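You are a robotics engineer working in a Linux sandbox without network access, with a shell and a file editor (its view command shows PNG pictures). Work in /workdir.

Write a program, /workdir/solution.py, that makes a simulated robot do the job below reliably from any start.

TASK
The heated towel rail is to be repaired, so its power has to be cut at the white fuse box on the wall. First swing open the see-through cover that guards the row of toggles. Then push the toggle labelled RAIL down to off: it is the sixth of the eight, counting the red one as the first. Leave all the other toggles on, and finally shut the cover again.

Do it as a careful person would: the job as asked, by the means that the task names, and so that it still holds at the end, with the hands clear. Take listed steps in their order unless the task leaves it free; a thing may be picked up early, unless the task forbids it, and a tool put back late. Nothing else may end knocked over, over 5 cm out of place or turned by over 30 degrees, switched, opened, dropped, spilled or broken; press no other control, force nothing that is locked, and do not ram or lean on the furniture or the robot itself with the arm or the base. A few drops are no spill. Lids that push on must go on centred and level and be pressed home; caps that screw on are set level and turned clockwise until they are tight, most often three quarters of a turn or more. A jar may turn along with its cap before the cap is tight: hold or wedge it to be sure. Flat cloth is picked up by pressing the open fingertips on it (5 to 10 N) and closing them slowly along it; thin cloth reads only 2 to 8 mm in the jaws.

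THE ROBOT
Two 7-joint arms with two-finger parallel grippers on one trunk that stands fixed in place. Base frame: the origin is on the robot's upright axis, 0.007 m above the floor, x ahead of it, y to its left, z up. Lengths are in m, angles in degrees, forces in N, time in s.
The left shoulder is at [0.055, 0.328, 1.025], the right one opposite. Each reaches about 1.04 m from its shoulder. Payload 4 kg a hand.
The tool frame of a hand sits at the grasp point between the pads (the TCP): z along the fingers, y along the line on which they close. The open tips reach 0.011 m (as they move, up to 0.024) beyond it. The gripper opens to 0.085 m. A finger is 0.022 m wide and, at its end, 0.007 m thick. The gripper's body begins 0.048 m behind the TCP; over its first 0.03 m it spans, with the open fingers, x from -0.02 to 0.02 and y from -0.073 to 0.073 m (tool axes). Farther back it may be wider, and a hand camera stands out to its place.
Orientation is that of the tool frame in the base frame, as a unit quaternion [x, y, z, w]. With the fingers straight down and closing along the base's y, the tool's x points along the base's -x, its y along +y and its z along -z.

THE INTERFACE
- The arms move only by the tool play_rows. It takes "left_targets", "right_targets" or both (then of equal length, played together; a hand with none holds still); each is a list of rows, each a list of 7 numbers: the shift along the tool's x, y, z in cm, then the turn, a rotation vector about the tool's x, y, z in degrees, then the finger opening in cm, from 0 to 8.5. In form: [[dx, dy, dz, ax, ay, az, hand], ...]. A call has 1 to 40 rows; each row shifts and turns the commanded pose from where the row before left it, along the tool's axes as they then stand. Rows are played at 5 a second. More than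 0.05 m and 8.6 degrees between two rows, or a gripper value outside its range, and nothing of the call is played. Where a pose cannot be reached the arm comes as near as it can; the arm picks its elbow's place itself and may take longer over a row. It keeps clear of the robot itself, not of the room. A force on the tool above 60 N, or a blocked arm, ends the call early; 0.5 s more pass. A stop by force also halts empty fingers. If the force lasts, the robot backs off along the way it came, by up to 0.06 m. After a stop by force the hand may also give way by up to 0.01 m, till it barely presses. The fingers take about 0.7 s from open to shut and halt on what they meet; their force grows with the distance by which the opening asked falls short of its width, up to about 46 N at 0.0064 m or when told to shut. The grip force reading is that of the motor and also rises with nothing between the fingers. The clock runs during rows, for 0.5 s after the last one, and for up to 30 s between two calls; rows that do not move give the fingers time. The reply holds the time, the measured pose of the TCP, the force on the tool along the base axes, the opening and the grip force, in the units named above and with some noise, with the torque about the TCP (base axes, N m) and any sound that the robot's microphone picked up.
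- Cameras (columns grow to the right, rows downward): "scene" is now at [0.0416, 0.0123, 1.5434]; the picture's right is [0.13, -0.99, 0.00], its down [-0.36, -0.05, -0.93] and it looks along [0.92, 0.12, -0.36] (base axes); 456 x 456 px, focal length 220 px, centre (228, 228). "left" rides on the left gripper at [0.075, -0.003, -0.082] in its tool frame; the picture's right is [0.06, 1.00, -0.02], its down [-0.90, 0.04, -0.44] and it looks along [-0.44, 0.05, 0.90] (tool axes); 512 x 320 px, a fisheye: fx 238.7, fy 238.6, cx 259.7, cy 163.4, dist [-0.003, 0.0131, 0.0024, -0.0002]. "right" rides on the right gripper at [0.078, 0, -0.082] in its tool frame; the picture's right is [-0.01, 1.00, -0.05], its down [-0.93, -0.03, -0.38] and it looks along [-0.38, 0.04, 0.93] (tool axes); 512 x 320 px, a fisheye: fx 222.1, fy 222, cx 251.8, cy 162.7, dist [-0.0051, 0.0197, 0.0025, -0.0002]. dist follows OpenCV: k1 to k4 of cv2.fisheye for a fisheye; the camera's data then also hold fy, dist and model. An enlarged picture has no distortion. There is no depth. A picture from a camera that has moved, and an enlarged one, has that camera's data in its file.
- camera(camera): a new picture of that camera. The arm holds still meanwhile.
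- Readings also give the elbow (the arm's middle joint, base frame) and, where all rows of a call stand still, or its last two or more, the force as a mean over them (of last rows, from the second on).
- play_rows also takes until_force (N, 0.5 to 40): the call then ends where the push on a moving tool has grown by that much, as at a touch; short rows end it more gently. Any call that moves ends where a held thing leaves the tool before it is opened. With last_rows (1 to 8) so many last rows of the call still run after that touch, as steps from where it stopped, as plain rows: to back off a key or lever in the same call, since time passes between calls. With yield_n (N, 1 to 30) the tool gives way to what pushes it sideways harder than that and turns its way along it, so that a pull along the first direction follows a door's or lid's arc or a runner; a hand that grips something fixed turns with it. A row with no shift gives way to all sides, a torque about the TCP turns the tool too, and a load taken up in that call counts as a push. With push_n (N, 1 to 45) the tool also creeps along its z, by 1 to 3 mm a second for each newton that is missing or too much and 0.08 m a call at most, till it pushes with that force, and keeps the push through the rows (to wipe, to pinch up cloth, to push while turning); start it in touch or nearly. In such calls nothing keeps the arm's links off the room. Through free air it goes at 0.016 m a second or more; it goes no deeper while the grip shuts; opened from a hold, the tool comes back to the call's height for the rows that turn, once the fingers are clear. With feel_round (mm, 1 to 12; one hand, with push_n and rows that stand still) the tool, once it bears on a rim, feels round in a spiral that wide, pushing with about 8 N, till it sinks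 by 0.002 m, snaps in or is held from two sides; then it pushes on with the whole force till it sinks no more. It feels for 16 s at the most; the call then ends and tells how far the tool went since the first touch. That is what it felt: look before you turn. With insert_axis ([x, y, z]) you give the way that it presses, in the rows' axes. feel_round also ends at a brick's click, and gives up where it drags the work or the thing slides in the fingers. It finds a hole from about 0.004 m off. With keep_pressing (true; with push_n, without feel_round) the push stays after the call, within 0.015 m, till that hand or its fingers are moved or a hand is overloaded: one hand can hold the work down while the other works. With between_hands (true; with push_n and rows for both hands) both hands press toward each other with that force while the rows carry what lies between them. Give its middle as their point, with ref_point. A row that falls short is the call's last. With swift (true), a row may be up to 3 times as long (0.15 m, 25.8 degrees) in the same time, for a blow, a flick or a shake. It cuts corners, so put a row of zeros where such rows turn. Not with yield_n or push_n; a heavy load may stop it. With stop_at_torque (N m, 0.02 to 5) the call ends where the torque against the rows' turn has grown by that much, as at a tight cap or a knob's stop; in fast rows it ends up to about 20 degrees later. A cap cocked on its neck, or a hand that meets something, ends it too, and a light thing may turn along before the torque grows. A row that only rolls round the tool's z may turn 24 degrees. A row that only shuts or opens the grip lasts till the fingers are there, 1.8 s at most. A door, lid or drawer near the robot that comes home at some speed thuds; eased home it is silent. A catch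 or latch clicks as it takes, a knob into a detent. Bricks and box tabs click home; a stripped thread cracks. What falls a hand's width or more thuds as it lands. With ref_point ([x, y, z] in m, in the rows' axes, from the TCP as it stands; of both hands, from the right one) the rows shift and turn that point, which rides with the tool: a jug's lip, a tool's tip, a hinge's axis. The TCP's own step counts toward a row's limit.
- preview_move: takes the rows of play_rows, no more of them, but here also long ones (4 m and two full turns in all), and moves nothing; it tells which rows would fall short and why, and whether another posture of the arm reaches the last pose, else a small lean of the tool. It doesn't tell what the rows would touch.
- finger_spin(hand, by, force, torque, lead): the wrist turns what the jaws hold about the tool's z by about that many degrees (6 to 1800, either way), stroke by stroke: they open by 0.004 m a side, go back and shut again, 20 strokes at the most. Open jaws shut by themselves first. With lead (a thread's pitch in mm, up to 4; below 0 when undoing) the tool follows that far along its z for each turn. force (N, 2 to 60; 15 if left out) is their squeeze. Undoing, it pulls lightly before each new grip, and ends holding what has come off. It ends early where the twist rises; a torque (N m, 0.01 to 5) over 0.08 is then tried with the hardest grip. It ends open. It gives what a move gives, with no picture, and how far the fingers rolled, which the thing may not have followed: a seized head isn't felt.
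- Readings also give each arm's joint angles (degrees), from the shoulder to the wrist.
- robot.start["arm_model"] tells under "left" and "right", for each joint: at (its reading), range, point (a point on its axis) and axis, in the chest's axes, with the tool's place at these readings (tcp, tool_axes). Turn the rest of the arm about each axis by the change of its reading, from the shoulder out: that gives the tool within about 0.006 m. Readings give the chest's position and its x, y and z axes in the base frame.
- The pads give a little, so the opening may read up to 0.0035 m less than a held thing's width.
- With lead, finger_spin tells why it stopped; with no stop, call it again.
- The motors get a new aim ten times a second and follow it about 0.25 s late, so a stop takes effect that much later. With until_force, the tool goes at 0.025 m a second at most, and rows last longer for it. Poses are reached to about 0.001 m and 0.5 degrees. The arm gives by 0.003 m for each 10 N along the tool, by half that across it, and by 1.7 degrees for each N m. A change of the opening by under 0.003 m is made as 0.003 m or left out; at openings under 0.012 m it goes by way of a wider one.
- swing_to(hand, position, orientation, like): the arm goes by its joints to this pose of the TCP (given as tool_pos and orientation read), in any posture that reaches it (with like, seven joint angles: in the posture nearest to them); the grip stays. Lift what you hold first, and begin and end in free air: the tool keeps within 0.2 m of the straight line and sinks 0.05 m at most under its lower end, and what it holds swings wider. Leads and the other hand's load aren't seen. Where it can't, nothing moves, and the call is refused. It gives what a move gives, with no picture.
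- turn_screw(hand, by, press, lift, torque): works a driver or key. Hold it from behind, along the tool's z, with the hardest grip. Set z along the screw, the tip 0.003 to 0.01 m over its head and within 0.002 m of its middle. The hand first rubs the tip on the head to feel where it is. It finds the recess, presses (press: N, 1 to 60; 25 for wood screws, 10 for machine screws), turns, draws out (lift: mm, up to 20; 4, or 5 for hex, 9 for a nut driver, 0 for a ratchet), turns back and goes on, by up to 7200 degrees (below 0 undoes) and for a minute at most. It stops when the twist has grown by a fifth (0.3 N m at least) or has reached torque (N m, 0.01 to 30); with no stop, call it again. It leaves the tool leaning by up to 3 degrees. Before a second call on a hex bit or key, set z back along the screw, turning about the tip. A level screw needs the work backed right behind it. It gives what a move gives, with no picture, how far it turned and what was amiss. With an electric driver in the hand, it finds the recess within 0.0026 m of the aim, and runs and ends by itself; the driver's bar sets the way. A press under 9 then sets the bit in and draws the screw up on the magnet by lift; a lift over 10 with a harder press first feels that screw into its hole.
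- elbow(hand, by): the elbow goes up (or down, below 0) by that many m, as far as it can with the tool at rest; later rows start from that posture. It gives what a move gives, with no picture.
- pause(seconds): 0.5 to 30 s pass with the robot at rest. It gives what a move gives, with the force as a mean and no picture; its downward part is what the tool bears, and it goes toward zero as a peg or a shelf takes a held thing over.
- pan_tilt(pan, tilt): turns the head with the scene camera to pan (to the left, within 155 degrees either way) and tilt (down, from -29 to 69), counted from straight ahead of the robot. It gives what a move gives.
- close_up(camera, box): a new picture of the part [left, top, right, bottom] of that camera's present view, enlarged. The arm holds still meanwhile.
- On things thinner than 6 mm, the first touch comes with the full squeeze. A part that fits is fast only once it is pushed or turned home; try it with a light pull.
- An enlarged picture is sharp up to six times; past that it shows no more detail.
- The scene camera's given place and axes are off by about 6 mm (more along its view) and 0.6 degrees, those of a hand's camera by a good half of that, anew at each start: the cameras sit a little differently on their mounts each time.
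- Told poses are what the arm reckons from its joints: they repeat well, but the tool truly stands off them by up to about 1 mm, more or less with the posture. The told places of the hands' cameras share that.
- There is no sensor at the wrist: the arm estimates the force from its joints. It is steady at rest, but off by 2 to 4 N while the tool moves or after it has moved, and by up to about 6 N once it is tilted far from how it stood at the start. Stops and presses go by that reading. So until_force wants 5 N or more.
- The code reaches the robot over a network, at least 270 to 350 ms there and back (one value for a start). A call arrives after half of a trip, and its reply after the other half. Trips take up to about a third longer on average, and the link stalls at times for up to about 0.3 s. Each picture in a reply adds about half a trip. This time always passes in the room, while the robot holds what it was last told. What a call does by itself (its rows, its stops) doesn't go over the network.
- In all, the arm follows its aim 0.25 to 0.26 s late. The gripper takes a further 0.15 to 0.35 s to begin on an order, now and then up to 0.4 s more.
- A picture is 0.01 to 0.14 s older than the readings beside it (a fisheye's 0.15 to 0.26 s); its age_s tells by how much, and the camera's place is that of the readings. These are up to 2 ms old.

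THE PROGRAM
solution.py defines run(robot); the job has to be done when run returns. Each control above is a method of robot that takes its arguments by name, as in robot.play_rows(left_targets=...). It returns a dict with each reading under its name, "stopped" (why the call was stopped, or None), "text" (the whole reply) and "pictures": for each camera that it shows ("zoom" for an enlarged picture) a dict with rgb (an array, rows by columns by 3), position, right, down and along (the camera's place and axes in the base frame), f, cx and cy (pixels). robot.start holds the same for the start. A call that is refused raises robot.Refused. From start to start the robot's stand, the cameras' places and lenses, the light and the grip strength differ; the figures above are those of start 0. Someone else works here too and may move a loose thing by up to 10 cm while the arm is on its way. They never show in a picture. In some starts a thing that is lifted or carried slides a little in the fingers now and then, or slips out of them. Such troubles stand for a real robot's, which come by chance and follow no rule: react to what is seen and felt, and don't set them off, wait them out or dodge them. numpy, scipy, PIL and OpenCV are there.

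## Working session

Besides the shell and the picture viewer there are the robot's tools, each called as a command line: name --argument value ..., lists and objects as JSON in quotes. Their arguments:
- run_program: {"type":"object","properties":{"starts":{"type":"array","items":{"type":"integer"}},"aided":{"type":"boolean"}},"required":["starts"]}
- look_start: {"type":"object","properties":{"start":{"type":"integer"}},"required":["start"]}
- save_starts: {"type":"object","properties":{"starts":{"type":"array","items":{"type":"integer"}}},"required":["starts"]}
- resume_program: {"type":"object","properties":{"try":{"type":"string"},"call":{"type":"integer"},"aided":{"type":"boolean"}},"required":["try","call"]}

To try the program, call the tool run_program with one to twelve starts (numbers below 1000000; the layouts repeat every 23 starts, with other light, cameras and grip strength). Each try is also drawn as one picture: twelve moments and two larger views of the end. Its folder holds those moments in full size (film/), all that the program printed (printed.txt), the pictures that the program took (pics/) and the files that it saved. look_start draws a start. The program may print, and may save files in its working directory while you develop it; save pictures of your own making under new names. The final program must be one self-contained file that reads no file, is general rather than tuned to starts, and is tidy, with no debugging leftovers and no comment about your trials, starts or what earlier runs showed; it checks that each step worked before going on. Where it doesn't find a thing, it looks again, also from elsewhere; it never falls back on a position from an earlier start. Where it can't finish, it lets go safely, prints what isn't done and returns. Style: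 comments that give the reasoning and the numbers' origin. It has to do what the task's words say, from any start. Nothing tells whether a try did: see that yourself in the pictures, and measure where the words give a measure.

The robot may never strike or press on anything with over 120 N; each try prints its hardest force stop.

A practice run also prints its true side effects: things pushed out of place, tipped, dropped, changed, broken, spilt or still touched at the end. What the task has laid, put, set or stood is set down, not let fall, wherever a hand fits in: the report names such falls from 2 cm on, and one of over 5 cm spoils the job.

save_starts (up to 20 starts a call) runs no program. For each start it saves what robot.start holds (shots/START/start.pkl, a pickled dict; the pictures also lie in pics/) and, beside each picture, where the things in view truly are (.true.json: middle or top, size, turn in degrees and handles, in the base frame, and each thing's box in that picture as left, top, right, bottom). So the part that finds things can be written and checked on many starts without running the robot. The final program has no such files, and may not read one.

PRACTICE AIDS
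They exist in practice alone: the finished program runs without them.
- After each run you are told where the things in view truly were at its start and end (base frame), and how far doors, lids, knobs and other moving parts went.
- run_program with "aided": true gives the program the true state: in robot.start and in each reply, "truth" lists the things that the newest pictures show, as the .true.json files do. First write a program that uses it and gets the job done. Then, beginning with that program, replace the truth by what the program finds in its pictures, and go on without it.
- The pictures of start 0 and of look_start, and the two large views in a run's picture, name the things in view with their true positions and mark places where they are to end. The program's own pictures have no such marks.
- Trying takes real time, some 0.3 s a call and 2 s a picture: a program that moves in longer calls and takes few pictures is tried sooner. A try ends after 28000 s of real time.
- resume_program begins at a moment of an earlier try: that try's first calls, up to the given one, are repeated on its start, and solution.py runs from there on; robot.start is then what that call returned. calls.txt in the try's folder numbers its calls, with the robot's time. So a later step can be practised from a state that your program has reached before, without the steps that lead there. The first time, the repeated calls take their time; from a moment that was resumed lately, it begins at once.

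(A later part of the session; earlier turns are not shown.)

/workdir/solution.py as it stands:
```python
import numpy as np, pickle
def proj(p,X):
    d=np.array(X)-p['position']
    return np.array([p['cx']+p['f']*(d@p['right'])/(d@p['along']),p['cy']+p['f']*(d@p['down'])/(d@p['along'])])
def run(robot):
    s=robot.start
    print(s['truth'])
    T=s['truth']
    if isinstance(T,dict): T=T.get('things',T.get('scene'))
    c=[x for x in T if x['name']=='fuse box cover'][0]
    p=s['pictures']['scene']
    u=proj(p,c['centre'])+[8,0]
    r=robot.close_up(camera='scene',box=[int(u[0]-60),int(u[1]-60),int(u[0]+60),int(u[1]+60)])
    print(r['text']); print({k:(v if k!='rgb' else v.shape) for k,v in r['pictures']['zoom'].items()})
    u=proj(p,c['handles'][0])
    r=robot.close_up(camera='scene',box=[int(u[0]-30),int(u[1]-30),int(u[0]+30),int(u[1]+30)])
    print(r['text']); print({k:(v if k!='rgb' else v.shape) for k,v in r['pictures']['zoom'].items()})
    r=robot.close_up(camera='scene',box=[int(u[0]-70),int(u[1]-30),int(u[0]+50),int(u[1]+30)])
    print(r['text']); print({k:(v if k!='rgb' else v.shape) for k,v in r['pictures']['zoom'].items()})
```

View /workdir/m0.png

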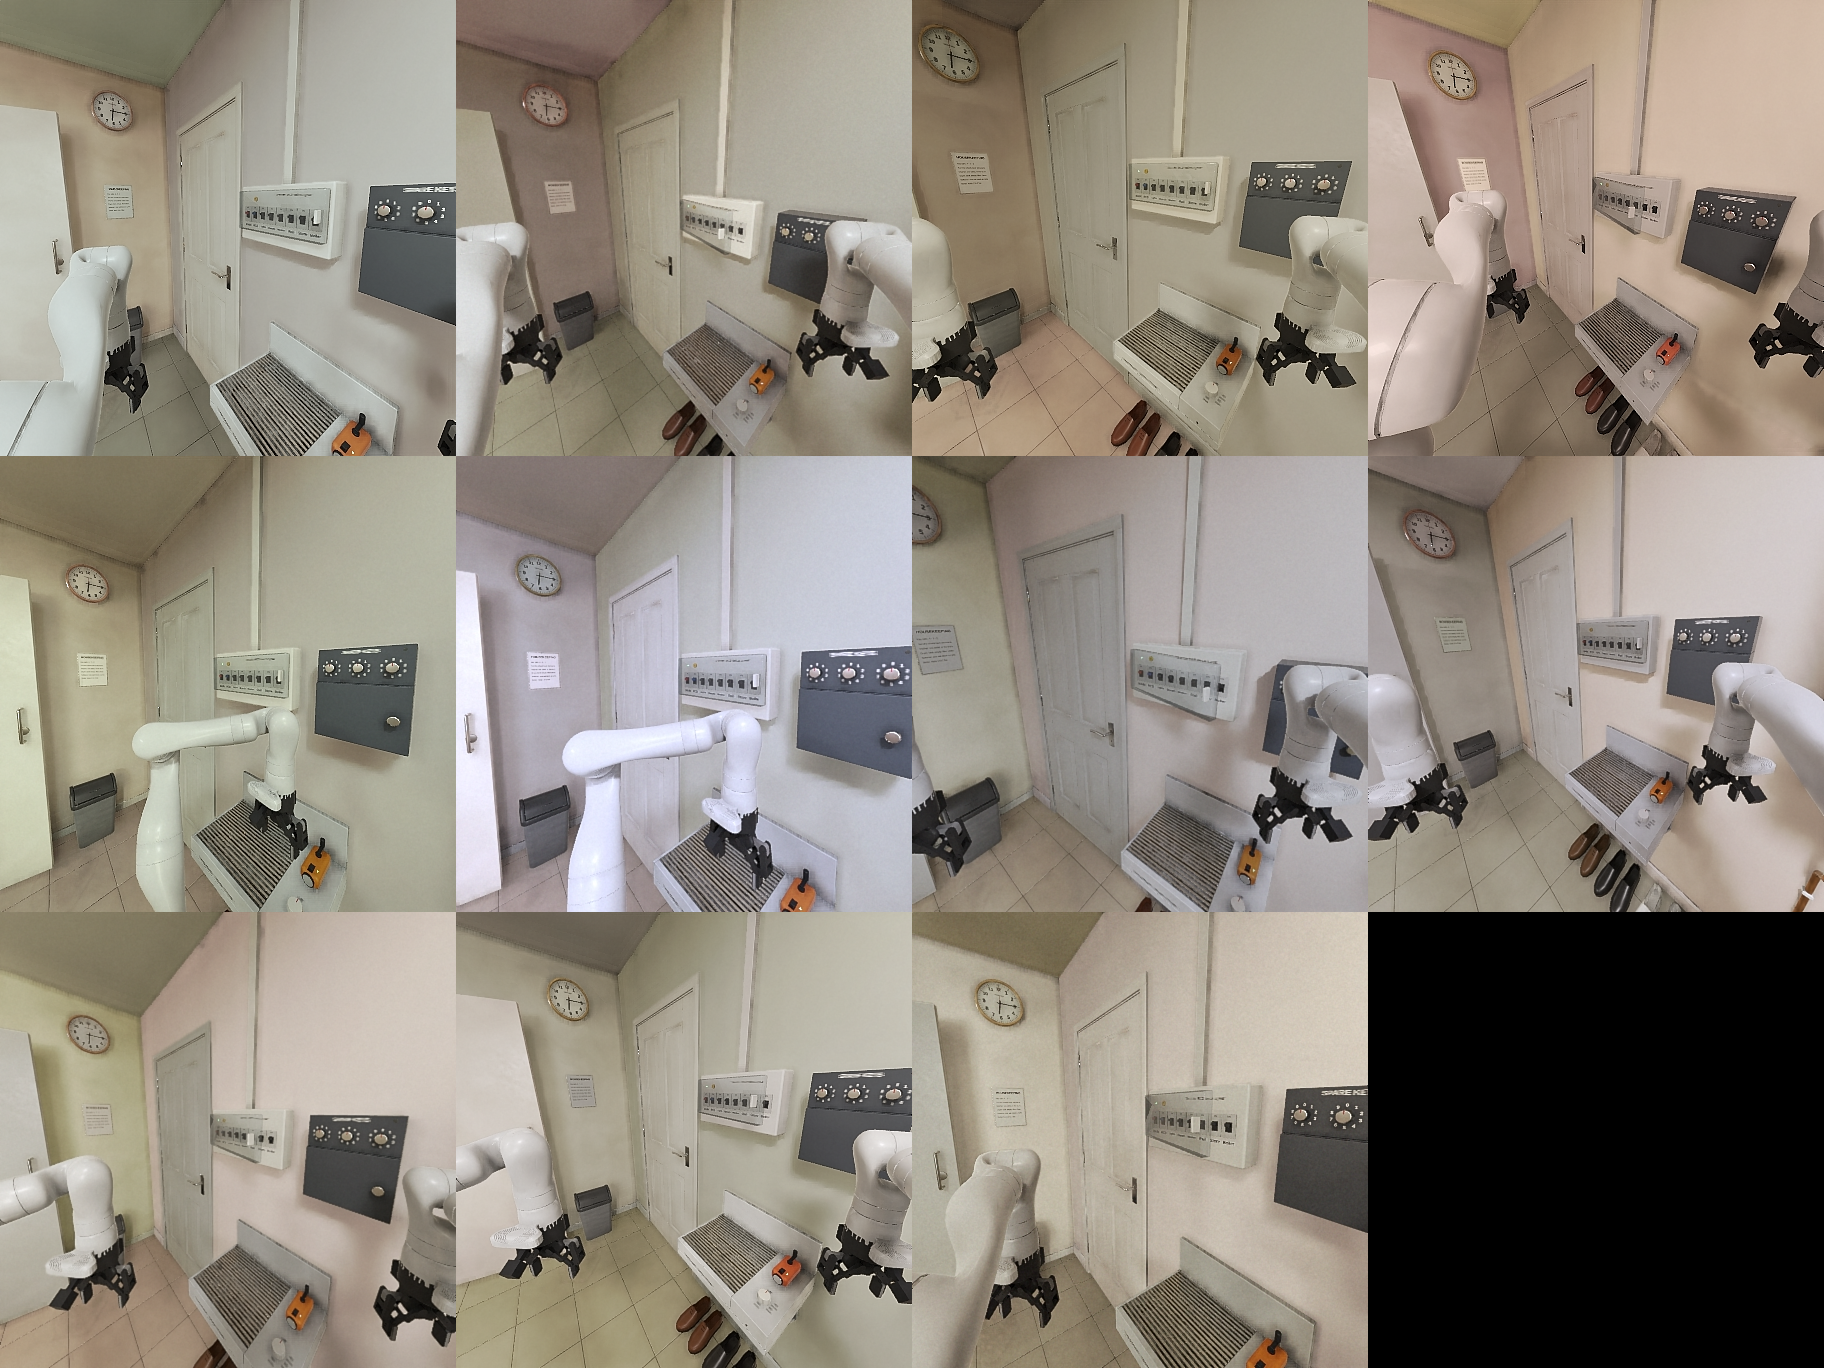

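run_program --starts '[0,16]' --aided true

```text
start 0: the program ran to its end; ended at 2 s after 3 calls; force stops 0; side effects: none; picture: runs/003_start0/film.png
truly, at the start (base frame, m): fuse box cover middle [0.865, 0.08, 1.375], turned to 14.5 degrees (shut 0.0, open 110.0); key safe door middle [0.636, -0.271, 1.278], turned to 0.0 degrees (shut 0.0, open 110.0); key safe right wheel middle [0.59, -0.319, 1.402], turned to 0.0 degrees (shut 0.0, open 324.0); key safe middle wheel middle [0.633, -0.267, 1.402], turned to 0.0 degrees (shut 0.0, open 324.0); key safe left wheel middle [0.676, -0.215, 1.402], turned to 0.0 degrees (shut 0.0, open 324.0)
truly, at the end (base frame, m): fuse box cover middle [0.865, 0.08, 1.375], turned to 14.5 degrees (shut 0.0, open 110.0); towel rail breaker middle [0.87, -0.016, 1.365], slid to 0.0135 (shut 0.0, open 0.013); key safe door middle [0.636, -0.271, 1.278], turned to 0.0 degrees (shut 0.0, open 110.0); key safe right wheel middle [0.59, -0.319, 1.402], turned to 0.0 degrees (shut 0.0, open 324.0); key safe middle wheel middle [0.633, -0.267, 1.402], turned to 0.0 degrees (shut 0.0, open 324.0); key safe left wheel middle [0.676, -0.215, 1.402], turned to 0.0 degrees (shut 0.0, open 324.0)
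truly, parts that move: fuse box cover turns from 0 (shut) to 110 (open) degrees: 14.5 at the start, 14.5 to 14.5 on the way, 14.5 at the end; key safe door turns from 0 (shut) to 110 (open) degrees: 0 at the start, 0 to 0 on the way, 0 at the end; key safe right wheel turns from 0 (shut) to 324 (open) degrees: 0 at the start, 0 to 0 on the way, 0 at the end; key safe middle wheel turns from 0 (shut) to 324 (open) degrees: 0 at the start, 0 to 0 on the way, 0 at the end; key safe left wheel turns from 0 (shut) to 324 (open) degrees: 0 at the start, 0 to 0 on the way, 0 at the end; towel rail breaker slides from 0 (shut) to 13 (open) mm: 13.5 at the start, 13.5 to 13.5 on the way, 13.5 at the end
[{'name': 'fuse box cover', 'centre': [0.865, 0.08, 1.375], 'handles': [[0.707, -0.013, 1.375]], 'moves': 'turns', 'axis': [0.0, 0.0, -1.0], 'pivot': [1.033, 0.205, 1.245], 'now': 14.5, 'shut_open': [0.0, 110.0]}, {'name': 'key safe door', 'centre': [0.636, -0.271, 1.278], 'handles': [[0.573, -0.317, 1.279]], 'moves': 'turns', 'axis': [0.0, 0.0, -1.0], 'pivot': [0.702, -0.186, 1.197], 'now': 0.0, 'shut_open': [0.0, 110.0]}, {'name': 'key safe right wheel', 'centre': [0.59, -0.319, 1.402], 'handles': [[0.589, -0.318, 1.402]], 'moves': 'turns', 'axis': [0.77, -0.64, 0.0], 'pivot': [0.597, -0.325, 1.402], 'now': 0.0, 'shut_open': [0.0, 324.0]}, {'name': 'key safe middle wheel', 'centre': [0.633, -0.267, 1.402], 'handles': [[0.632, -0.266, 1.402]], 'moves': 'turns', 'axis': [0.77, -0.64, 0.0], 'pivot': [0.64, -0.273, 1.402], 'now': 0.0, 'shut_open': [0.0, 324.0]}, {'name': 'key safe left wheel', 'centre': [0.676, -0.215, 1.402], 'handles': [[0.675, -0.214, 1.402]], 'moves': 'turns', 'axis': [0.77, -0.64, 0.0], 'pivot': [0.683, -0.221, 1.402], 'now': 0.0, 'shut_open': [0.0, 324.0]}]
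3.80 times; it has an f, cx and cy of its own
{'position': array([0.0416, 0.0123, 1.5434]), 'right': array([ 0.1253, -0.9921,  0.    ]), 'down': array([-0.3595, -0.0454, -0.9321]), 'along': array([ 0.9247,  0.1168, -0.3623]), 'f': 837.8, 'cx': 163.4, 'cy': 372.4, 'age_s': 0.019, 'rgb': (456, 456, 3)}
7.60 times; it has an f, cx and cy of its own
{'position': array([0.0416, 0.0123, 1.5434]), 'right': array([ 0.1253, -0.9921,  0.    ]), 'down': array([-0.3595, -0.0454, -0.9321]), 'along': array([ 0.9247,  0.1168, -0.3623]), 'f': 1675.6, 'cx': -38.0, 'cy': 433.2, 'age_s': 0.028, 'rgb': (456, 456, 3)}
3.80 times; it has an f, cx and cy of its own
{'position': array([0.0416, 0.0123, 1.5434]), 'right': array([ 0.1253, -0.9921,  0.    ]), 'down': array([-0.3595, -0.0454, -0.9321]), 'along': array([ 0.9247,  0.1168, -0.3623]), 'f': 837.8, 'cx': 133.0, 'cy': 330.6, 'age_s': 0.037, 'rgb': (456, 456, 3)}

start 16: the program ran to its end; ended at 2 s after 3 calls; force stops 0; side effects: none; picture: runs/003_start16/film.png
truly, at the start (base frame, m): fuse box cover middle [0.601, 0.711, 1.542], turned to 0.0 degrees (shut 0.0, open 110.0); shoe dryer timer middle [0.472, 0.339, 0.841], turned to 0.0 degrees (shut 0.0, open 180.0); wind-up torch switch middle [0.583, 0.35, 0.883], slid to 0.0 (shut 0.0, open 0.015); wind-up torch middle [0.632, 0.354, 0.854], turned -85.0 degrees; torch crank middle [0.68, 0.359, 0.894], turned to -0.0 degrees (shut 0.0, open 360.0); key safe door middle [0.636, 0.256, 1.434], turned to 0.0 degrees (shut 0.0, open 110.0)
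truly, at the end (base frame, m): fuse box cover middle [0.601, 0.711, 1.542], turned to 0.0 degrees (shut 0.0, open 110.0); towel rail breaker middle [0.621, 0.641, 1.53], slid to 0.0149 (shut 0.0, open 0.015); shoe dryer timer middle [0.472, 0.339, 0.841], turned to 0.0 degrees (shut 0.0, open 180.0); wind-up torch switch middle [0.583, 0.35, 0.883], slid to 0.0 (shut 0.0, open 0.015); wind-up torch middle [0.632, 0.354, 0.854], turned -85.0 degrees; torch crank middle [0.68, 0.359, 0.894], turned to -0.0 degrees (shut 0.0, open 360.0); key safe door middle [0.636, 0.256, 1.434], turned to 0.0 degrees (shut 0.0, open 110.0)
truly, parts that move: fuse box cover turns from 0 (shut) to 110 (open) degrees: 0 at the start, 0 to 0 on the way, 0 at the end; shoe dryer timer turns from 0 (shut) to 180 (open) degrees: 0 at the start, 0 to 0 on the way, 0 at the end; wind-up torch switch slides from 0 (shut) to 15 (open) mm: 0 at the start, 0 to 0 on the way, 0 at the end; torch crank turns from 0 (shut) to 360 (open) degrees: -0 at the start, -0 to -0 on the way, -0 at the end; key safe door turns from 0 (shut) to 110 (open) degrees: 0 at the start, 0 to 0 on the way, 0 at the end; towel rail breaker slides from 0 (shut) to 15 (open) mm: 14.9 at the start, 14.9 to 14.9 on the way, 14.9 at the end
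[{'name': 'fuse box cover', 'centre': [0.601, 0.711, 1.542], 'handles': [[0.6, 0.507, 1.542]], 'moves': 'turns', 'axis': [0.0, 0.0, -1.0], 'pivot': [0.577, 0.941, 1.397], 'now': 0.0, 'shut_open': [0.0, 110.0]}, {'name': 'shoe dryer timer', 'centre': [0.472, 0.339, 0.841], 'handles': [[0.472, 0.339, 0.843]], 'moves': 'turns', 'axis': [0.0, 0.0, -1.0], 'pivot': [0.472, 0.339, 0.832], 'now': 0.0, 'shut_open': [0.0, 180.0]}, {'name': 'wind-up torch switch', 'centre': [0.583, 0.35, 0.883], 'handles': [[0.583, 0.35, 0.884]], 'moves': 'slides', 'axis': [1.0, 0.09, 0.0], 'now': 0.0, 'shut_open': [0.0, 0.015]}, {'name': 'wind-up torch', 'centre': [0.632, 0.354, 0.854], 'size': [0.064, 0.128, 0.045], 'yaw': -85.0, 'tilt': 0, 'foot_top_z': [0.832, 0.876]}, {'name': 'torch crank', 'centre': [0.68, 0.359, 0.894], 'handles': [[0.691, 0.36, 0.904]], 'moves': 'turns', 'axis': [0.0, 0.0, 1.0], 'pivot': [0.653, 0.356, 0.88], 'now': -0.0, 'shut_open': [0.0, 360.0]}, {'name': 'key safe door', 'centre': [0.636, 0.256, 1.434], 'handles': [[0.622, 0.171, 1.435]], 'moves': 'turns', 'axis': [0.0, 0.0, -1.0], 'pivot': [0.621, 0.375, 1.344], 'now': 0.0, 'shut_open': [0.0, 110.0]}]
3.80 times; it has an f, cx and cy of its own
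{'position': array([0.0044, 0.0767, 1.5716]), 'right': array([ 0.7856, -0.6187,  0.    ]), 'down': array([-0.0522, -0.0662, -0.9964]), 'along': array([ 0.6165,  0.7828, -0.0843]), 'f': 698.8, 'cx': 136.8, 'cy': 266.0, 'age_s': 0.048, 'rgb': (456, 456, 3)}
7.60 times; it has an f, cx and cy of its own
{'position': array([0.0044, 0.0767, 1.5716]), 'right': array([ 0.7856, -0.6187,  0.    ]), 'down': array([-0.0522, -0.0662, -0.9964]), 'along': array([ 0.6165,  0.7828, -0.0843]), 'f': 1397.7, 'cx': -167.2, 'cy': 288.8, 'age_s': 0.021, 'rgb': (456, 456, 3)}
3.80 times; it has an f, cx and cy of its own
{'position': array([0.0044, 0.0767, 1.5716]), 'right': array([ 0.7856, -0.6187,  0.    ]), 'down': array([-0.0522, -0.0662, -0.9964]), 'along': array([ 0.6165,  0.7828, -0.0843]), 'f': 698.8, 'cx': 68.4, 'cy': 258.4, 'age_s': 0.051, 'rgb': (456, 456, 3)}
```

```bash
cd /workdir; ls -R runs/003_start0 | head -50; cat runs/003_start0/calls.txt; cat > mont.py <<'E'
import sys
from PIL import Image
def mont(files,cols,out,scale=1):
    ims=[Image.open(f).convert('RGB') if isinstance(f,str) else Image.fromarray(f) for f in files]
    ims=[i.resize((int(i.width*scale),int(i.height*scale)),Image.BICUBIC) for i in ims]
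    w=max(i.width for i in ims);h=max(i.height for i in ims)
    W=Image.new('RGB',(w*cols,h*((len(ims)+cols-1)//cols)))
    for k,i in enumerate(ims): W.paste(i,(w*(k%cols),h*(k//cols)))
    W.save(out)
if __name__=='__main__':
    mont(sys.argv[3:],int(sys.argv[1]),'m0.png',float(sys.argv[2]))
E
python3 mont.py 2 1.6 runs/003_start0/pics/00[12]*zoom*.png runs/003_start16/pics/00[12]*zoom*.png
```

```text
runs/003_start0:
calls.txt
film
film.png
pics
printed.txt
solution.py

runs/003_start0/film:
00_0s.png
01_0s.png
02_0s.png
03_0s.png
04_0s.png
05_0s.png
06_2s.png
07_2s.png
08_2s.png
09_2s.png
10_2s.png
11_2s.png

runs/003_start0/pics:
000_left.json
000_left.png
000_right.json
000_right.png
000_scene.json
000_scene.png
001_zoom.json
001_zoom.png
002_zoom.json
002_zoom.png
003_zoom.json
003_zoom.png
1 0.2 s close_up
2 0.8 s close_up
3 1.3 s close_up
```

View /workdir/m0.png

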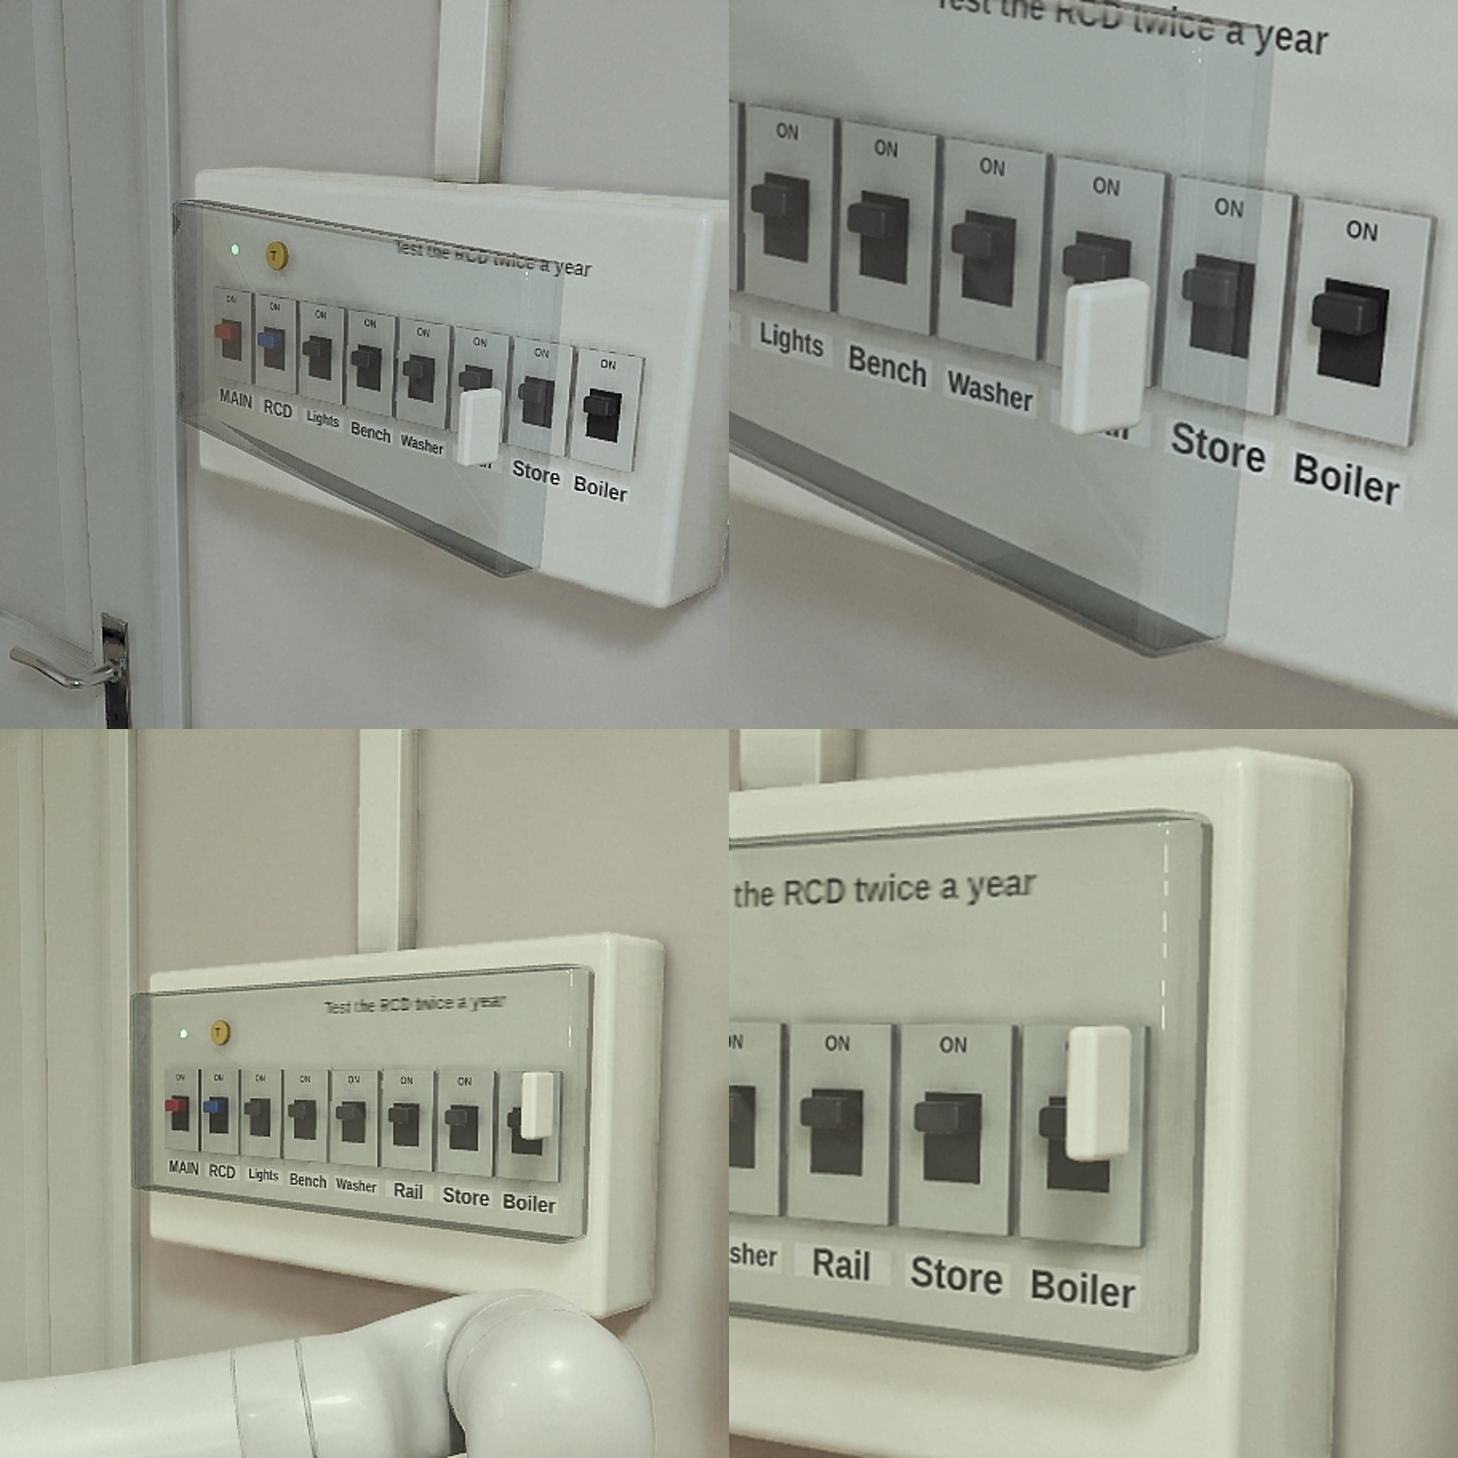

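```bash
cd /workdir; cat > kin.py <<'E'
import json,pickle,numpy as np
from scipy.spatial.transform import Rotation as Rot
from scipy.optimize import least_squares
np.set_printoptions(precision=3,suppress=True,linewidth=200)
def layout(i):
    t=json.load(open(f'shots/{i}/pics/000_scene.true.json'))['things']
    d=pickle.load(open(f'shots/{i}/start.pkl','rb'))
    c=[x for x in t if x['name']=='fuse box cover'][0]
    h=np.array(c['handles'][0]);p=np.array(c['pivot'])
    R=np.linalg.norm((h-p)[:2]); yaw=np.degrees(np.arctan2(*(h-p)[1::-1]))+c['now']+90+2.25
    return d,np.array([p[0],p[1],h[2]]),R,yaw,c['now']
def dirv(a): a=np.radians(a); return np.array([np.cos(a),np.sin(a),0])
if __name__=='__main__':
  S=np.array([.055,.328,1.025])
  for i in range(23):
    d,p,R,yaw,now=layout(i)
    out=[]
    for th in (0,30,60,80,100):
        h=p+R*dirv(yaw-92.25-th)
        out.append([np.linalg.norm(h-.31*dirv(yaw-k*th)-S) for k in (0,.3,1)])
    tg=p+R*(.70*dirv(yaw-90)+.04*dirv(yaw))
    print(i,*np.array(out).T,'toggle %.3f'%np.linalg.norm(tg-.33*dirv(yaw)-S))
E
python3 kin.py
```

```text
0 [0.631 0.509 0.522 0.604 0.717] [0.631 0.532 0.594 0.713 0.861] [0.631 0.609 0.779 0.939 1.102] toggle 0.675
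1 [0.661 0.543 0.559 0.643 0.757] [0.661 0.568 0.635 0.755 0.903] [0.661 0.651 0.826 0.987 1.15 ] toggle 0.711
2 [0.806 0.667 0.647 0.711 0.816] [0.806 0.68  0.702 0.803 0.945] [0.806 0.738 0.867 1.019 1.185] toggle 0.838
3 [0.662 0.533 0.535 0.613 0.724] [0.662 0.558 0.611 0.727 0.873] [0.662 0.641 0.811 0.971 1.135] toggle 0.708
4 [0.709 0.601 0.631 0.72  0.836] [0.709 0.623 0.698 0.821 0.972] [0.709 0.695 0.865 1.025 1.189] toggle 0.758
5 [0.599 0.476 0.488 0.571 0.683] [0.599 0.5   0.563 0.682 0.829] [0.599 0.581 0.754 0.914 1.074] toggle 0.641
6 [0.591 0.478 0.5   0.584 0.694] [0.591 0.499 0.569 0.689 0.834] [0.591 0.573 0.744 0.901 1.06 ] toggle 0.631
7 [0.76  0.623 0.613 0.685 0.795] [0.76  0.642 0.677 0.787 0.933] [0.76  0.71  0.857 1.015 1.183] toggle 0.800
8 [0.731 0.615 0.637 0.723 0.84 ] [0.731 0.639 0.707 0.828 0.979] [0.731 0.715 0.884 1.045 1.211] toggle 0.782
9 [0.812 0.656 0.603 0.649 0.744] [0.812 0.664 0.651 0.736 0.871] [0.812 0.714 0.817 0.963 1.129] toggle 0.832
10 [0.678 0.564 0.586 0.673 0.788] [0.678 0.59  0.662 0.784 0.933] [0.678 0.673 0.85  1.012 1.175] toggle 0.730
11 [0.855 0.691 0.616 0.646 0.73 ] [0.855 0.695 0.655 0.725 0.85 ] [0.855 0.735 0.814 0.951 1.115] toggle 0.866
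12 [0.7   0.594 0.625 0.713 0.829] [0.7   0.615 0.689 0.813 0.963] [0.7   0.684 0.852 1.011 1.174] toggle 0.747
13 [0.672 0.547 0.554 0.634 0.746] [0.672 0.572 0.629 0.746 0.893] [0.672 0.654 0.823 0.983 1.147] toggle 0.718
14 [0.796 0.655 0.635 0.702 0.809] [0.796 0.672 0.697 0.801 0.945] [0.796 0.738 0.877 1.032 1.2  ] toggle 0.834
15 [0.584 0.466 0.48  0.563 0.672] [0.584 0.487 0.55  0.669 0.814] [0.584 0.561 0.73  0.887 1.046] toggle 0.622
16 [0.588 0.554 0.641 0.74  0.849] [0.588 0.573 0.697 0.826 0.968] [0.588 0.629 0.815 0.964 1.109] toggle 0.635
17 [0.585 0.536 0.617 0.717 0.828] [0.585 0.556 0.675 0.806 0.95 ] [0.585 0.616 0.802 0.956 1.105] toggle 0.633
18 [0.668 0.509 0.442 0.481 0.57 ] [0.668 0.515 0.492 0.574 0.705] [0.668 0.565 0.672 0.818 0.981] toggle 0.677
19 [0.775 0.651 0.66  0.74  0.854] [0.775 0.674 0.728 0.844 0.993] [0.775 0.748 0.909 1.069 1.236] toggle 0.824
20 [0.667 0.559 0.587 0.674 0.788] [0.667 0.58  0.652 0.774 0.923] [0.667 0.649 0.818 0.977 1.139] toggle 0.712
21 [0.786 0.663 0.671 0.752 0.866] [0.786 0.685 0.739 0.855 1.004] [0.786 0.758 0.918 1.078 1.245] toggle 0.835
22 [0.678 0.573 0.602 0.69  0.803] [0.678 0.593 0.666 0.788 0.936] [0.678 0.66  0.827 0.985 1.146] toggle 0.722
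```

```bash
cd /workdir; cat > t1.py <<'E'
from kin import *
def desc(h,S,yaw):
    v=h-S;D=np.linalg.norm(v);c=(D*D+.31**2-.72**2)/(2*D*.31)
    return '%.2f y%4.0f e%3.0f c%3.0f |'%(D,np.degrees(np.arctan2(v[1],v[0]))-yaw,np.degrees(np.arcsin(v[2]/D)),np.degrees(np.arccos(np.clip(c,-1,1))))
for sg in (1,-1):
  S=np.array([.06,.33*sg,1.025])
  print('side',sg,' cover 0 30 60 80 100, toggle')
  for i in range(23):
    d,p,R,yaw,now=layout(i)
    tg=p+R*(.70*dirv(yaw-90)+.04*dirv(yaw))
    print('%2d'%i,*[desc(p+R*dirv(yaw-92.25-th),S,yaw) for th in (0,30,60,80,100)],'T',desc(tg,S,yaw),'n %.2f'%((p-S)@dirv(yaw)))
E
python3 t1.py
```

```text
side 1  cover 0 30 60 80 100, toggle
 0 0.90 y   9 e 23 c 47 | 0.74 y  17 e 28 c 74 | 0.69 y  35 e 31 c 83 | 0.73 y  47 e 29 c 75 | 0.83 y  54 e 25 c 59 | T 0.95 y  16 e 22 c 36 | n 0.83
 1 0.93 y  12 e 22 c 40 | 0.77 y  20 e 26 c 68 | 0.73 y  37 e 28 c 76 | 0.78 y  47 e 26 c 68 | 0.88 y  54 e 23 c 51 | T 0.98 y  19 e 20 c 27 | n 0.86
 2 1.06 y   4 e 29 c  0 | 0.89 y  10 e 36 c 49 | 0.81 y  28 e 39 c 62 | 0.85 y  41 e 38 c 56 | 0.94 y  49 e 33 c 38 | T 1.11 y  11 e 28 c  0 | n 0.94
 3 0.94 y  10 e 18 c 38 | 0.78 y  18 e 22 c 67 | 0.73 y  33 e 24 c 76 | 0.77 y  43 e 23 c 69 | 0.86 y  50 e 20 c 53 | T 0.99 y  17 e 17 c 24 | n 0.89
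 4 0.95 y  11 e 30 c 35 | 0.80 y  21 e 37 c 65 | 0.76 y  41 e 39 c 71 | 0.82 y  53 e 35 c 61 | 0.92 y  59 e 31 c 42 | T 1.01 y  19 e 28 c 18 | n 0.83
 5 0.87 y   9 e 21 c 52 | 0.71 y  17 e 26 c 79 | 0.66 y  34 e 28 c 88 | 0.71 y  46 e 26 c 80 | 0.80 y  53 e 23 c 64 | T 0.92 y  16 e 20 c 42 | n 0.82
 6 0.85 y   8 e 26 c 56 | 0.69 y  16 e 32 c 82 | 0.64 y  36 e 35 c 91 | 0.69 y  49 e 32 c 82 | 0.79 y  56 e 28 c 66 | T 0.90 y  16 e 24 c 46 | n 0.77
 7 1.02 y   7 e 25 c 10 | 0.85 y  14 e 31 c 55 | 0.79 y  31 e 34 c 66 | 0.83 y  43 e 32 c 59 | 0.92 y  50 e 28 c 41 | T 1.07 y  14 e 24 c  0 | n 0.93
 8 0.98 y  12 e 27 c 27 | 0.83 y  21 e 33 c 60 | 0.78 y  39 e 35 c 67 | 0.84 y  50 e 32 c 57 | 0.94 y  56 e 28 c 37 | T 1.04 y  19 e 25 c  0 | n 0.87
 9 1.08 y  -1 e 27 c  0 | 0.89 y   4 e 33 c 47 | 0.80 y  20 e 37 c 64 | 0.82 y  33 e 36 c 61 | 0.89 y  42 e 32 c 47 | T 1.11 y   6 e 26 c  0 | n 0.98
10 0.94 y  13 e 23 c 38 | 0.79 y  22 e 28 c 66 | 0.75 y  39 e 29 c 73 | 0.80 y  49 e 27 c 64 | 0.90 y  55 e 24 c 46 | T 1.00 y  20 e 22 c 22 | n 0.86
11 1.12 y  -4 e 26 c  0 | 0.93 y  -1 e 32 c 40 | 0.82 y  14 e 37 c 60 | 0.83 y  27 e 37 c 59 | 0.89 y  37 e 34 c 47 | T 1.15 y   3 e 26 c  0 | n 1.02
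12 0.94 y  10 e 31 c 38 | 0.78 y  20 e 38 c 67 | 0.75 y  41 e 41 c 73 | 0.80 y  53 e 37 c 63 | 0.91 y  60 e 32 c 44 | T 1.00 y  18 e 29 c 23 | n 0.81
13 0.94 y  11 e 21 c 37 | 0.79 y  19 e 25 c 66 | 0.74 y  35 e 27 c 75 | 0.78 y  45 e 25 c 67 | 0.88 y  51 e 22 c 51 | T 1.00 y  17 e 20 c 22 | n 0.88
14 1.06 y   6 e 26 c  0 | 0.89 y  13 e 31 c 48 | 0.82 y  29 e 34 c 61 | 0.86 y  40 e 32 c 54 | 0.95 y  48 e 29 c 36 | T 1.11 y  13 e 24 c  0 | n 0.97
15 0.85 y   7 e 24 c 56 | 0.69 y  15 e 30 c 83 | 0.64 y  34 e 33 c 93 | 0.68 y  47 e 31 c 84 | 0.77 y  54 e 27 c 68 | T 0.89 y  15 e 23 c 47 | n 0.78
16 0.77 y  13 e 42 c 69 | 0.65 y  30 e 53 c 90 | 0.66 y  63 e 52 c 89 | 0.73 y  74 e 45 c 75 | 0.85 y  77 e 38 c 56 | T 0.82 y  24 e 39 c 60 | n 0.57
17 0.78 y  12 e 39 c 67 | 0.65 y  27 e 50 c 90 | 0.65 y  58 e 50 c 90 | 0.73 y  71 e 43 c 77 | 0.84 y  74 e 36 c 57 | T 0.84 y  22 e 36 c 58 | n 0.61
18 0.95 y  -4 e 20 c 36 | 0.77 y   0 e 25 c 69 | 0.67 y  15 e 29 c 87 | 0.67 y  28 e 29 c 86 | 0.74 y  38 e 26 c 74 | T 0.98 y   4 e 20 c 29 | n 0.90
19 1.03 y  11 e 26 c  0 | 0.87 y  19 e 32 c 52 | 0.82 y  36 e 34 c 60 | 0.87 y  47 e 32 c 51 | 0.97 y  53 e 28 c 30 | T 1.09 y  18 e 25 c  0 | n 0.92
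20 0.91 y   9 e 30 c 44 | 0.75 y  19 e 37 c 72 | 0.71 y  40 e 39 c 79 | 0.77 y  52 e 36 c 69 | 0.87 y  59 e 31 c 51 | T 0.97 y  17 e 28 c 32 | n 0.80
21 1.04 y  11 e 27 c  0 | 0.88 y  19 e 32 c 50 | 0.83 y  36 e 35 c 58 | 0.88 y  47 e 32 c 49 | 0.98 y  53 e 29 c 27 | T 1.10 y  18 e 25 c  0 | n 0.93
22 0.92 y   9 e 31 c 43 | 0.76 y  19 e 39 c 71 | 0.72 y  40 e 41 c 77 | 0.78 y  53 e 38 c 68 | 0.88 y  60 e 33 c 50 | T 0.97 y  17 e 29 c 30 | n 0.79
side -1  cover 0 30 60 80 100, toggle
 0 0.83 y  58 e 25 c 59 | 0.81 y  74 e 26 c 63 | 0.92 y  86 e 22 c 42 | 1.04 y  89 e 20 c  0 | 1.17 y  89 e 17 c  0 | T 0.94 y  61 e 22 c 38 | n 0.41
 1 0.81 y  60 e 25 c 62 | 0.79 y  76 e 26 c 65 | 0.91 y  87 e 22 c 44 | 1.03 y  90 e 19 c  0 | 1.16 y  90 e 17 c  0 | T 0.92 y  62 e 22 c 42 | n 0.38
 2 0.86 y  49 e 37 c 54 | 0.81 y  69 e 40 c 62 | 0.91 y  84 e 34 c 43 | 1.03 y  88 e 30 c  0 | 1.17 y  88 e 26 c  0 | T 0.96 y  54 e 33 c 34 | n 0.46
 3 0.74 y  58 e 24 c 74 | 0.72 y  75 e 24 c 77 | 0.83 y  87 e 21 c 58 | 0.95 y  90 e 18 c 35 | 1.08 y  90 e 16 c  0 | T 0.85 y  60 e 21 c 56 | n 0.38
 4 0.81 y  63 e 36 c 63 | 0.80 y  82 e 36 c 63 | 0.94 y  94 e 30 c 38 | 1.06 y  96 e 26 c  0 | 1.20 y  95 e 23 c  0 | T 0.91 y  65 e 31 c 43 | n 0.32
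 5 0.74 y  61 e 25 c 74 | 0.73 y  78 e 25 c 76 | 0.85 y  89 e 21 c 55 | 0.97 y  92 e 19 c 31 | 1.09 y  91 e 16 c  0 | T 0.85 y  63 e 21 c 56 | n 0.35
 6 0.80 y  61 e 27 c 64 | 0.79 y  77 e 28 c 66 | 0.91 y  89 e 24 c 44 | 1.03 y  92 e 21 c  5 | 1.16 y  91 e 19 c  0 | T 0.91 y  63 e 24 c 45 | n 0.36
 7 0.84 y  52 e 31 c 57 | 0.80 y  70 e 33 c 63 | 0.91 y  84 e 29 c 44 | 1.03 y  88 e 25 c  4 | 1.16 y  88 e 22 c  0 | T 0.95 y  56 e 28 c 36 | n 0.45
 8 0.83 y  60 e 33 c 59 | 0.82 y  78 e 33 c 61 | 0.94 y  90 e 28 c 38 | 1.06 y  93 e 25 c  0 | 1.20 y  92 e 22 c  0 | T 0.94 y  62 e 29 c 39 | n 0.36
 9 0.85 y  42 e 34 c 56 | 0.78 y  60 e 38 c 67 | 0.86 y  78 e 34 c 53 | 0.98 y  83 e 29 c 29 | 1.11 y  83 e 26 c  0 | T 0.94 y  47 e 31 c 37 | n 0.53
10 0.82 y  61 e 27 c 61 | 0.81 y  77 e 27 c 63 | 0.93 y  89 e 23 c 40 | 1.05 y  91 e 20 c  0 | 1.18 y  91 e 18 c  0 | T 0.93 y  63 e 23 c 40 | n 0.37
11 0.89 y  37 e 34 c 48 | 0.80 y  53 e 38 c 63 | 0.86 y  71 e 35 c 53 | 0.97 y  78 e 31 c 30 | 1.10 y  79 e 27 c  0 | T 0.98 y  42 e 30 c 28 | n 0.61
12 0.85 y  62 e 35 c 56 | 0.84 y  80 e 35 c 57 | 0.97 y  92 e 30 c 30 | 1.10 y  95 e 26 c  0 | 1.23 y  94 e 23 c  0 | T 0.96 y  64 e 30 c 34 | n 0.35
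13 0.76 y  59 e 26 c 70 | 0.74 y  76 e 27 c 73 | 0.86 y  88 e 23 c 54 | 0.98 y  91 e 20 c 29 | 1.10 y  90 e 18 c  0 | T 0.87 y  61 e 23 c 52 | n 0.37
14 0.87 y  50 e 32 c 52 | 0.82 y  67 e 34 c 60 | 0.92 y  81 e 30 c 42 | 1.04 y  85 e 26 c  0 | 1.17 y  86 e 23 c  0 | T 0.97 y  54 e 28 c 29 | n 0.49
15 0.78 y  60 e 26 c 67 | 0.77 y  76 e 27 c 69 | 0.89 y  88 e 23 c 49 | 1.00 y  91 e 20 c 20 | 1.13 y  91 e 18 c  0 | T 0.89 y  62 e 23 c 48 | n 0.37
16 1.12 y  52 e 27 c  0 | 1.07 y  65 e 29 c  0 | 1.17 y  76 e 26 c  0 | 1.29 y  80 e 24 c  0 | 1.42 y  81 e 21 c  0 | T 1.23 y  55 e 25 c  0 | n 0.63
17 1.11 y  53 e 27 c  0 | 1.06 y  65 e 28 c  0 | 1.16 y  77 e 25 c  0 | 1.28 y  81 e 23 c  0 | 1.41 y  81 e 20 c  0 | T 1.22 y  55 e 24 c  0 | n 0.62
18 0.69 y  44 e 29 c 83 | 0.63 y  63 e 31 c 94 | 0.71 y  80 e 27 c 79 | 0.82 y  85 e 23 c 60 | 0.95 y  85 e 20 c 36 | T 0.78 y  49 e 25 c 67 | n 0.45
19 0.86 y  56 e 32 c 54 | 0.83 y  74 e 33 c 58 | 0.95 y  87 e 29 c 36 | 1.07 y  90 e 25 c  0 | 1.20 y  89 e 22 c  0 | T 0.97 y  59 e 28 c 32 | n 0.42
20 0.84 y  61 e 32 c 57 | 0.83 y  79 e 33 c 58 | 0.96 y  91 e 28 c 33 | 1.08 y  93 e 25 c  0 | 1.22 y  93 e 22 c  0 | T 0.95 y  63 e 28 c 35 | n 0.36
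21 0.86 y  56 e 33 c 53 | 0.84 y  74 e 34 c 57 | 0.95 y  87 e 30 c 35 | 1.07 y  90 e 26 c  0 | 1.21 y  90 e 23 c  0 | T 0.97 y  59 e 29 c 31 | n 0.42
22 0.85 y  61 e 34 c 56 | 0.84 y  79 e 34 c 57 | 0.97 y  92 e 29 c 31 | 1.10 y  94 e 26 c  0 | 1.23 y  93 e 23 c  0 | T 0.96 y  64 e 30 c 33 | n 0.35
```

```bash
cd /workdir; cat > exlib.py <<'E'
import numpy as np, pickle
from scipy.spatial.transform import Rotation as Rot
np.set_printoptions(precision=4,suppress=True,linewidth=200)
UP=np.array([0,0,1.])
def dirv(a): a=np.radians(a); return np.array([np.cos(a),np.sin(a),0])
def ori(yaw,e=0,roll=0):
    z=dirv(yaw)*np.cos(np.radians(e))+UP*np.sin(np.radians(e)); x=dirv(yaw+90)
    return Rot.from_matrix(np.c_[x,np.cross(z,x),z])*Rot.from_rotvec([0,0,roll],degrees=True)
def proj(p,X):
    d=np.array(X)-p['position']; v=np.array([d@p['right'],d@p['down']])/(d@p['along'])
    if 'dist' in p:
        r=np.linalg.norm(v);t=np.arctan(r);v=v/r*t*(1+sum(k*t**(2*i+2) for i,k in enumerate(p['dist'])))
    return v*p['f']+[p['cx'],p['cy']]
class Bot:
    def __init__(s,robot):
        s.r=robot; s.s=dict(robot.start); s.grip={'left':8.5,'right':8.5}; s.pics=[]
    def up(s,r,h=None,tag=''):
        s.s.update(r)
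        if h:
            c=[x['now'] for x in r.get('truth',[]) if x['name'] in('fuse box cover','towel rail breaker')]
            print(tag,h,'t',r['clock'],r[h+'_tool_pos'],'F',r[h+'_force'],'M',r[h+'_moment'],'w',r[h+'_grip_width'],'q',r[h+'_joint angles'],'el',r[h+'_elbow'],r['stopped'],c,[l for l in r['text'].split('\n') if not l.startswith(('left_','right_','clock','chest','head'))])
        return r
    def pose(s,h): return np.array(s.s[h+'_tool_pos']),Rot.from_quat(s.s[h+'_orientation'])
    def rows(s,h,way,step=.04,turn=8):
        p,R=s.pose(h);rows=[]
        for p1,R1 in way:
            rv=(R.inv()*R1).as_rotvec(degrees=True)
            n=int(max(1,np.ceil(np.linalg.norm(p1-p)/step),np.ceil(np.linalg.norm(rv)/turn)))
            for k in range(n):
                Rk=R*Rot.from_rotvec(rv*k/n,degrees=True)
                rows.append([*(Rk.inv().apply(p1-p)/n*100),*(rv/n),s.grip[h]])
            p,R=p1,R1
        return np.array(rows).tolist()
    def go(s,h,way,step=.04,turn=8,tag='',chunk=40,**kw):
        rows=s.rows(h,way,step,turn)
        for k in range(0,len(rows),chunk):
            r=s.up(s.r.play_rows(**{h+'_targets':rows[k:k+chunk]},**kw),h,tag)
            if r['stopped']: break
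        p,R=s.pose(h); print('   miss',p-way[-1][0],np.degrees((R.inv()*way[-1][1]).magnitude()))
        return r
    def fingers(s,h,w,n=1):
        s.grip[h]=w
        return s.up(s.r.play_rows(**{h+'_targets':[[0]*6+[w]]*n}),h,'grip')
    def roll(s,h,a):
        n=int(np.ceil(abs(a)/20))
        return s.up(s.r.play_rows(**{h+'_targets':[[0]*5+[a/n,s.grip[h]]]*n}),h,'roll')
    def zoom(s,cam,X,half):
        p=s.r.camera(camera=cam)['pictures'][cam]; s.pics.append((cam,'wide',p,s.pose(cam) if cam!='scene' else None))
        u=proj(p,X);H,W=p['rgb'].shape[:2];hy=half*H/W
        u=np.clip(u,[half,hy],[W-half,H-hy])
        r=s.r.close_up(camera=cam,box=[int(u[0]-half),int(u[1]-hy),int(u[0]+half),int(u[1]+hy)])
        z=r['pictures']['zoom'];print(r['text'],{k:(v if k!='rgb' else v.shape) for k,v in z.items()},p['along'])
        s.pics.append((cam,'zoom',z,s.pose(cam) if cam!='scene' else None))
def truth(robot):
    c=[x for x in robot.start['truth'] if x['name']=='fuse box cover'][0]
    h=np.array(c['handles'][0]);p=np.array(c['pivot'])
    R=np.linalg.norm((h-p)[:2]); yaw=np.degrees(np.arctan2(*(h-p)[1::-1]))+c['now']+90+2.25
    return np.array([p[0],p[1],h[2]]),R,(yaw+180)%360-180,c['now']
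E
cat exlib.py > solution.py; cat >> solution.py <<'E'
def run(robot):
    b=Bot(robot); P,R,yaw,now=truth(robot)
    mid=P+R*.5*dirv(yaw-90)
    b.zoom('scene',mid,50)
    h='left'
    q=b.s[h+'_joint angles']
    r=b.roll(h,90 if q[6]<0 else -270); print(r['text'],list(r['pictures']))
    S=np.array([.06,.33,1.025])
    first=True
    for dy,e,roll,d in ((25,10,0,.25),(55,20,0,.2),(5,20,0,.2),(15,45,60,.2),(15,0,-50,.2)):
        O=ori(yaw+dy,e,roll)
        p=mid-O.apply(np.array([.075,0,-.082])+(d+.09)*np.array([-.42,0,.91]))
        if first:
            print(robot.preview_move(left_targets=b.rows(h,[(p,O)]))); first=False
        b.go(h,[(p,O)])
        b.zoom(h,mid,170)
        b.zoom(h,P+R*dirv(yaw-92.25-now),80)
    pickle.dump((b.pics,(P,R,yaw,now)),open('pics.pkl','wb'))
E
```

```text
(no output)
```

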